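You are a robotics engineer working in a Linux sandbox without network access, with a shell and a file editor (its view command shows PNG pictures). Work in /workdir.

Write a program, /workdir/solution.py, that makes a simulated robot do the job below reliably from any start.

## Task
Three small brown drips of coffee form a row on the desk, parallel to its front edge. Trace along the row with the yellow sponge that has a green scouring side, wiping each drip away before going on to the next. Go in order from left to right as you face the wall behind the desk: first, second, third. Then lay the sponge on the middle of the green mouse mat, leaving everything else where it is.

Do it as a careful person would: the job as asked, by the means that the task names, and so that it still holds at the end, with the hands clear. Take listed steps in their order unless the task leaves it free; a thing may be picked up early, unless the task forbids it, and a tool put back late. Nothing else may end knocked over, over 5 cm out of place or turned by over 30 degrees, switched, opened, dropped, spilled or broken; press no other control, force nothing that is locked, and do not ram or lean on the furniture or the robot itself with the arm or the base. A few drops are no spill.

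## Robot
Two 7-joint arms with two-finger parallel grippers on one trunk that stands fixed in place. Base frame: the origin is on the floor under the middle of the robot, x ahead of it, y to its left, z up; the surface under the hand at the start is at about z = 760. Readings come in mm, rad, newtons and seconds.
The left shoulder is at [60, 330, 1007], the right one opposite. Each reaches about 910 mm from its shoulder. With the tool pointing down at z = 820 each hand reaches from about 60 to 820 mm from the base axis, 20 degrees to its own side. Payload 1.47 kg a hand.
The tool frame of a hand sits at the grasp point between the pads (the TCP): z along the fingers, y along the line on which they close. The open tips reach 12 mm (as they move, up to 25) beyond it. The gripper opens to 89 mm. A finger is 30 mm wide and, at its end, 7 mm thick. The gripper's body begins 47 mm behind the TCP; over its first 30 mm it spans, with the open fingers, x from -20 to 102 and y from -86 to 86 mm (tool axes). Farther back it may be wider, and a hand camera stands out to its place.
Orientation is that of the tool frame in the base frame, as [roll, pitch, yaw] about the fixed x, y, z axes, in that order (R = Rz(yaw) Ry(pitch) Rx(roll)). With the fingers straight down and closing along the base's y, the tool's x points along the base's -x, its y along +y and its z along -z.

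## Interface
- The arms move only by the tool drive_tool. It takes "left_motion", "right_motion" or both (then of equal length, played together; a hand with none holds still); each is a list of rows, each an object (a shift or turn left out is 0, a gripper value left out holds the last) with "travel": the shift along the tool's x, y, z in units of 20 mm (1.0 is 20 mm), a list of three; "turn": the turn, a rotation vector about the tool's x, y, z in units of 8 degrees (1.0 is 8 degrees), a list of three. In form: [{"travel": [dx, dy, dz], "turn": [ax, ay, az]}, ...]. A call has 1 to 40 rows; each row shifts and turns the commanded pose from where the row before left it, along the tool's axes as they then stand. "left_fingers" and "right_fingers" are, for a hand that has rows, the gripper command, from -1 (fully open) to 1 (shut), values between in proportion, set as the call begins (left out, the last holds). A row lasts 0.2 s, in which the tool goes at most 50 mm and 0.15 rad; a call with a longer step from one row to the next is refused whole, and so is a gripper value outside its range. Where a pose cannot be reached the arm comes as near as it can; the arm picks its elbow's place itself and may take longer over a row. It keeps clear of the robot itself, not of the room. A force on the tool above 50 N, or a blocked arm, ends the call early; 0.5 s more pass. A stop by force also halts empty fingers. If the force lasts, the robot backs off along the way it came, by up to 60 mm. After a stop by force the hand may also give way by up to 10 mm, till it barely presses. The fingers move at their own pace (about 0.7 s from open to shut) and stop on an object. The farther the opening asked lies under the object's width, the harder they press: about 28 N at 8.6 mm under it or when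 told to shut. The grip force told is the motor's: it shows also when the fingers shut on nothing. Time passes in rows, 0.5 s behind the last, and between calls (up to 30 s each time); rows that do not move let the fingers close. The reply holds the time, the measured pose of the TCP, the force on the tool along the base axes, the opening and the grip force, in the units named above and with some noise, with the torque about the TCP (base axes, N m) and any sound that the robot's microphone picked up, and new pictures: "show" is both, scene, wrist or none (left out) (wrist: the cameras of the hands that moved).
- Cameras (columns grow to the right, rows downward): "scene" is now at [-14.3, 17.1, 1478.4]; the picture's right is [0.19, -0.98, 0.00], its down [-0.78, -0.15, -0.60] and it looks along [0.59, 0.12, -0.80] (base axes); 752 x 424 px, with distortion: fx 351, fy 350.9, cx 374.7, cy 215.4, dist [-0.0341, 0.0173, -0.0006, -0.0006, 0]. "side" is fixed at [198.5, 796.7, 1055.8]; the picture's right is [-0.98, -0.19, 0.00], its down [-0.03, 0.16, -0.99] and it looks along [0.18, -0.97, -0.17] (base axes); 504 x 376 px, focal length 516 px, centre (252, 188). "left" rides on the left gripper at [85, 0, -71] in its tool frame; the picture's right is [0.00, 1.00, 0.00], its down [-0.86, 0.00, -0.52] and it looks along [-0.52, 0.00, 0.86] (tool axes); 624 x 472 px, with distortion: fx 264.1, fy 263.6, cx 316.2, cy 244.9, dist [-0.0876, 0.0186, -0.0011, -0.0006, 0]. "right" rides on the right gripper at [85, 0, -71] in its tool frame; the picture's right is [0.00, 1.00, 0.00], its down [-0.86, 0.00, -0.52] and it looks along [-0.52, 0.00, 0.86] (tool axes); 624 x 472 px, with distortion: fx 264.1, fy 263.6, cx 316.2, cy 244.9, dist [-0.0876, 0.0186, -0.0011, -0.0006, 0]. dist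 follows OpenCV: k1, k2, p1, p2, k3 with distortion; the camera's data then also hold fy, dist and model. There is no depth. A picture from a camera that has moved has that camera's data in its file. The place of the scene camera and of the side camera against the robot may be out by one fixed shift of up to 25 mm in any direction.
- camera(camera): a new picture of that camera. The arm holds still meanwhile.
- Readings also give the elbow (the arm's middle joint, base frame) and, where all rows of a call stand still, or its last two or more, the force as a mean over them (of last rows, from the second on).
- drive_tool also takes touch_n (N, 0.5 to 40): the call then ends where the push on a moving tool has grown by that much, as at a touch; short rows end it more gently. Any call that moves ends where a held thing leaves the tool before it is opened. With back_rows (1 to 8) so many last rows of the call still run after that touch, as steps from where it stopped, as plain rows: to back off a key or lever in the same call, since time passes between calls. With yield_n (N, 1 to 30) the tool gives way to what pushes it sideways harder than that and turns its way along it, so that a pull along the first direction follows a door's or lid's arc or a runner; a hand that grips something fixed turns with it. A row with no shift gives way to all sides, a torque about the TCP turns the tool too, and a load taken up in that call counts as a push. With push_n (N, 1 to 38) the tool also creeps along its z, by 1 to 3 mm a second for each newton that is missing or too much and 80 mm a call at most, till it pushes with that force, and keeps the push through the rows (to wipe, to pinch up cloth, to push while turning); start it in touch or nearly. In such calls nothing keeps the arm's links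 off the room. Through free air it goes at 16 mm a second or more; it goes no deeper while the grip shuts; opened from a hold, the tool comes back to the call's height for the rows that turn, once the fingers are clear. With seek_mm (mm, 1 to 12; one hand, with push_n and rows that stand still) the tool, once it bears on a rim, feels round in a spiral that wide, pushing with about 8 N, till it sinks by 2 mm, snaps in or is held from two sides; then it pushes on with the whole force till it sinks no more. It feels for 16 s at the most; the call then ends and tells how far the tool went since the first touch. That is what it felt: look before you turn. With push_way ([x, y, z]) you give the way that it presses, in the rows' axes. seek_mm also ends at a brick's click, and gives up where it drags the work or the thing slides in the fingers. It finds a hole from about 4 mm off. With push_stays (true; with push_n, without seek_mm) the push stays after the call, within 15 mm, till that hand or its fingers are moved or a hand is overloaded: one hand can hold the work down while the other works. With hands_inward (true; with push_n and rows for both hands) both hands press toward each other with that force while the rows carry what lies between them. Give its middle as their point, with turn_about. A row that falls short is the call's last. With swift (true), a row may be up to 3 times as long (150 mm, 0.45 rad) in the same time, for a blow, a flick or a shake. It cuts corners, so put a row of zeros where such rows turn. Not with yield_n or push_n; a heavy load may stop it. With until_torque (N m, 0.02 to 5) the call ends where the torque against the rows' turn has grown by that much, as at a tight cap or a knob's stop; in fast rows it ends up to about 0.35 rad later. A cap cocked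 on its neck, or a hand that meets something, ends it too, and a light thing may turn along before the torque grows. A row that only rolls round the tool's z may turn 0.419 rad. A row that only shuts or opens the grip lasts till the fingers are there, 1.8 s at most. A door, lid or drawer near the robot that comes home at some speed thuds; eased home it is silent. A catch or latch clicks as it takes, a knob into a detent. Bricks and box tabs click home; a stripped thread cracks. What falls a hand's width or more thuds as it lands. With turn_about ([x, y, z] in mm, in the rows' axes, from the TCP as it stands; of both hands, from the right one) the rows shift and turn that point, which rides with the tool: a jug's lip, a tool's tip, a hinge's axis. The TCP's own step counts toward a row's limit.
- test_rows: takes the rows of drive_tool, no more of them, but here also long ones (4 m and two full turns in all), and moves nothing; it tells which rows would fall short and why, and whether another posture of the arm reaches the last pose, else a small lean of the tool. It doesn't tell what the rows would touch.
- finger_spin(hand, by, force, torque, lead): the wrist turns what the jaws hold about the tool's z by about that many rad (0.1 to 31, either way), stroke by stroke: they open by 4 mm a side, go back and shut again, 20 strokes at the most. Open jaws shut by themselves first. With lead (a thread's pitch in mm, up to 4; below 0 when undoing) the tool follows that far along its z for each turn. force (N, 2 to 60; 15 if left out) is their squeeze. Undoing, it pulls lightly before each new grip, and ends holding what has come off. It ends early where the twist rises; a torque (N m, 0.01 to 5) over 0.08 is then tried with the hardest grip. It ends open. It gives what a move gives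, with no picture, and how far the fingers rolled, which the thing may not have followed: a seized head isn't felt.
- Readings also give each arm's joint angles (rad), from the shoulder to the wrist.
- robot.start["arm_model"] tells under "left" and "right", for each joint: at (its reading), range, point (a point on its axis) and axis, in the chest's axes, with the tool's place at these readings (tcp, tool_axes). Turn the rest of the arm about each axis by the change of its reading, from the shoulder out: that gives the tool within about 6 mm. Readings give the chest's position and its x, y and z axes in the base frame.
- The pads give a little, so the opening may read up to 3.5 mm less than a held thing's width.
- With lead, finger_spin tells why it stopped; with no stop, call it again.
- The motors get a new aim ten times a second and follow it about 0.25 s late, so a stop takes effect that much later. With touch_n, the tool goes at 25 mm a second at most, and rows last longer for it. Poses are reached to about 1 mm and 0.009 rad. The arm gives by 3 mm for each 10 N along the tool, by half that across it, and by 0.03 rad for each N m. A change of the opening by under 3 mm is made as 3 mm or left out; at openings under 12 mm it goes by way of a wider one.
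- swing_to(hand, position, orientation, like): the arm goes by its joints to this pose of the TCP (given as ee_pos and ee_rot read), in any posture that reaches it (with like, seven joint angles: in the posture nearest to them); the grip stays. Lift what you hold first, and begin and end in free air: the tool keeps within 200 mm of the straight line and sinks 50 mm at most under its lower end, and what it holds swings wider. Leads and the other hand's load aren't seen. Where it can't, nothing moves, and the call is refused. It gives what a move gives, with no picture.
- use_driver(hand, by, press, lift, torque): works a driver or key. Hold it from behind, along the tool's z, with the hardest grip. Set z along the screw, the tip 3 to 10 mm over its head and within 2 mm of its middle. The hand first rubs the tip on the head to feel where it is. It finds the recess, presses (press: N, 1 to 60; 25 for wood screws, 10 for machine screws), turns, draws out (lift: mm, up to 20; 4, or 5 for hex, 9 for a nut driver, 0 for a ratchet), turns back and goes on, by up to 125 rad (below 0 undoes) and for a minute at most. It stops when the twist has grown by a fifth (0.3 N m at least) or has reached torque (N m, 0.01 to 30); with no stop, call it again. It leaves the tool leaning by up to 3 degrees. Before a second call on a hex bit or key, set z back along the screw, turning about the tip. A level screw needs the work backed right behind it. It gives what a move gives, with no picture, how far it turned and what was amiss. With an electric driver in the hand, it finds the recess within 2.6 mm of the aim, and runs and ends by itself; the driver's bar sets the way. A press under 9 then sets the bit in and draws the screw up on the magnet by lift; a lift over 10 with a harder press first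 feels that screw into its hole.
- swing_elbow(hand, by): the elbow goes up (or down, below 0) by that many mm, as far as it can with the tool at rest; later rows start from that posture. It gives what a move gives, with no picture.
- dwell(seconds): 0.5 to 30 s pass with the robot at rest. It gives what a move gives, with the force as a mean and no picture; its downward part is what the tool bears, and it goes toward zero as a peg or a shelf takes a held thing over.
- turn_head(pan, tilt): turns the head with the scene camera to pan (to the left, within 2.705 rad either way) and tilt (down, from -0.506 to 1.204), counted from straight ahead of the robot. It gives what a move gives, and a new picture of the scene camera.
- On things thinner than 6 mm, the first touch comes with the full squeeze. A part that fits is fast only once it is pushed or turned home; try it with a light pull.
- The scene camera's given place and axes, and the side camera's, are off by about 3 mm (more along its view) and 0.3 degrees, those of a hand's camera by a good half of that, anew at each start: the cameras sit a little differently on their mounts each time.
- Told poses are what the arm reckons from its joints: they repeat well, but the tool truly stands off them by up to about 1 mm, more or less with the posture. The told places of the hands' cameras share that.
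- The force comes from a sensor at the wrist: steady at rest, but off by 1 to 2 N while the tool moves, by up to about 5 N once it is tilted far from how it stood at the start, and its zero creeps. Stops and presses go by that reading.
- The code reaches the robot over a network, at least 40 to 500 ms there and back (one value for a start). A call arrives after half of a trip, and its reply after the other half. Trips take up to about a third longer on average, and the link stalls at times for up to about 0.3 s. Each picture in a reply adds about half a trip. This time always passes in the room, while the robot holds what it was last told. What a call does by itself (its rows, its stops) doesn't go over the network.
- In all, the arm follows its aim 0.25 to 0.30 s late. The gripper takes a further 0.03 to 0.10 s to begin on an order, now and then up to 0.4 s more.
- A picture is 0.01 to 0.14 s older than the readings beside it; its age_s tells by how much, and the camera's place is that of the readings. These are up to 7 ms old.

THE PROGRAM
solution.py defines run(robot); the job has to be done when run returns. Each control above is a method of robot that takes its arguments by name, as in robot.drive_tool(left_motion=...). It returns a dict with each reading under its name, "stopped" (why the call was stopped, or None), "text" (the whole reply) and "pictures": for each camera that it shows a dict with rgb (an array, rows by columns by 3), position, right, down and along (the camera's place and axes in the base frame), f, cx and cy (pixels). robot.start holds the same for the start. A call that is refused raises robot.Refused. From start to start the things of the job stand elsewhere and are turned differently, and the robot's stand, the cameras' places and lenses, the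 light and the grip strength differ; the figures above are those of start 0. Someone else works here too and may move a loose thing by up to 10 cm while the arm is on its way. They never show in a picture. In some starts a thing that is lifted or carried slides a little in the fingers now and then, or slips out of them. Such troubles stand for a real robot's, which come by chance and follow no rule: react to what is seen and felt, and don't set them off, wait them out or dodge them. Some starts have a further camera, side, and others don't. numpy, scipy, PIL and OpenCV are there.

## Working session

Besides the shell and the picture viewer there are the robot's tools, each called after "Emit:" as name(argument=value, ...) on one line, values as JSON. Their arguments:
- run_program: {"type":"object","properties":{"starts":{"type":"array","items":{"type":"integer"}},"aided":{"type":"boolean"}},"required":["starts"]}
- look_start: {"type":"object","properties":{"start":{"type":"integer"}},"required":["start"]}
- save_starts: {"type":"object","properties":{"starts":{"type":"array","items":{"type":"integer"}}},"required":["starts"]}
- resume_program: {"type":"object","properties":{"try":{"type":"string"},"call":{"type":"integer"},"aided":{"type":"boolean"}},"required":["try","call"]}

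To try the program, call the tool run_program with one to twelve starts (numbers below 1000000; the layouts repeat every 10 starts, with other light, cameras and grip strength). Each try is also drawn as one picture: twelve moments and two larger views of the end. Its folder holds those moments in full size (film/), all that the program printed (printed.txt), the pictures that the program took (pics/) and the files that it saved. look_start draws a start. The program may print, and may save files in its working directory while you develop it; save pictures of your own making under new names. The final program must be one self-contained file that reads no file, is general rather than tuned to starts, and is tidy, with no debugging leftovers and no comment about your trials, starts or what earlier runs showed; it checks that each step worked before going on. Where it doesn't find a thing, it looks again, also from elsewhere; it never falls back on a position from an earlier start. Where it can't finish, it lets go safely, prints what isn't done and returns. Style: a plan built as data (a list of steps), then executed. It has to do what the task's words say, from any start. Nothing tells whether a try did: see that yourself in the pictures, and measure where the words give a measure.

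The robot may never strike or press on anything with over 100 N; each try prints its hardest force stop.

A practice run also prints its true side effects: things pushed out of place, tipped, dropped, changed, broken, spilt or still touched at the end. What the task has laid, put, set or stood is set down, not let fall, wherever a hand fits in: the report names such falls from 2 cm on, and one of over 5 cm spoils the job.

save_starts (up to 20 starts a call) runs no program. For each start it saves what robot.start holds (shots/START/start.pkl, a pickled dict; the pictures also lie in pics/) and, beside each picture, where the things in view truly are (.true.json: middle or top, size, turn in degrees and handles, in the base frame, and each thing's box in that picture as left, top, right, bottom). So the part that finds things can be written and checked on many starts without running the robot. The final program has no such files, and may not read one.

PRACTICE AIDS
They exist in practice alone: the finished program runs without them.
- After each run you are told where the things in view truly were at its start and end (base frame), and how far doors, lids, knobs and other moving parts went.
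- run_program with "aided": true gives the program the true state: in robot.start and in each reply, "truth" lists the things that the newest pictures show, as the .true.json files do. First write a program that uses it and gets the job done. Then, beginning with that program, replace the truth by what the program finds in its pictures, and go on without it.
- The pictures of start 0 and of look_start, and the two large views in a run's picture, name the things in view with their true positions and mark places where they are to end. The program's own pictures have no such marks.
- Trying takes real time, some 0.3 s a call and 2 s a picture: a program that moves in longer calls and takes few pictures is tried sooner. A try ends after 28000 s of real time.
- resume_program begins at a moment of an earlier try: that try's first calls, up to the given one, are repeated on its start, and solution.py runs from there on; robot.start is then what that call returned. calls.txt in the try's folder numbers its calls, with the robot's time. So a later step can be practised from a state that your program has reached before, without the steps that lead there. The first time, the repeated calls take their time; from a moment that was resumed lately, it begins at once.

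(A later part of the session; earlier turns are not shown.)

View /workdir/w/ends.png

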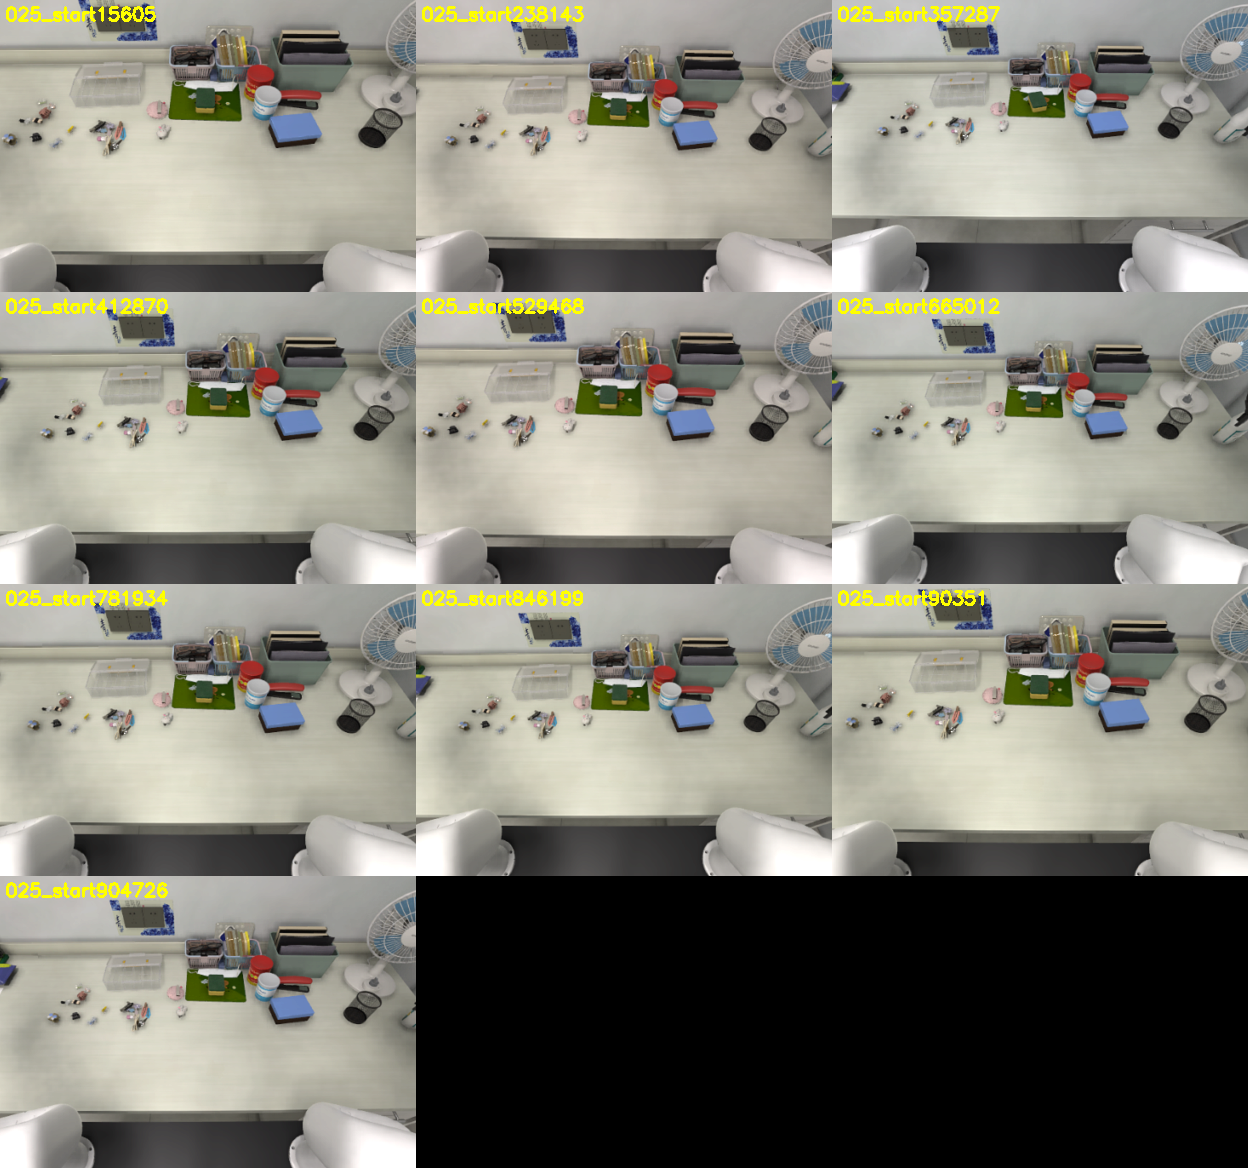

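View /workdir/w/t.png

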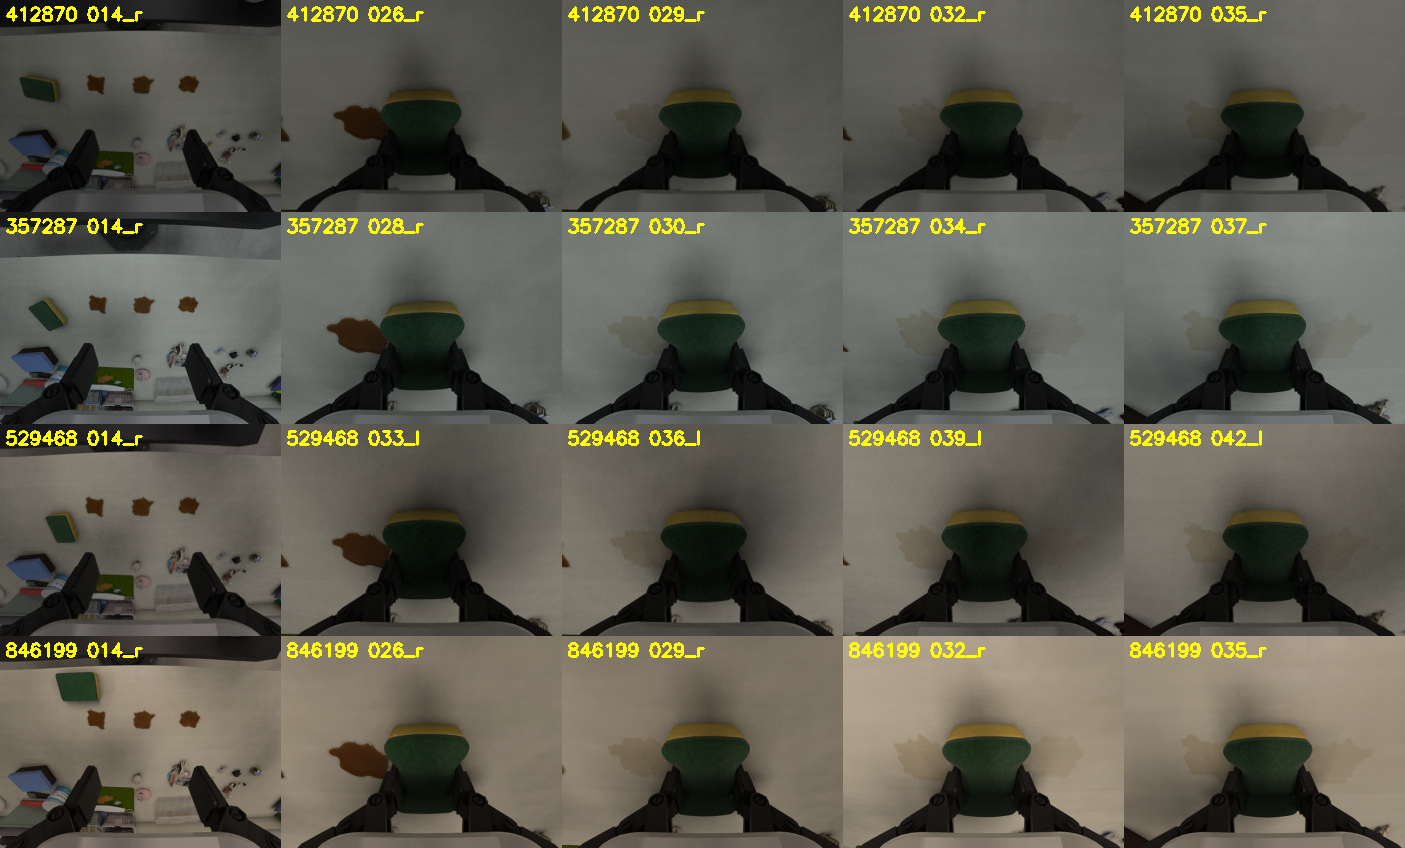

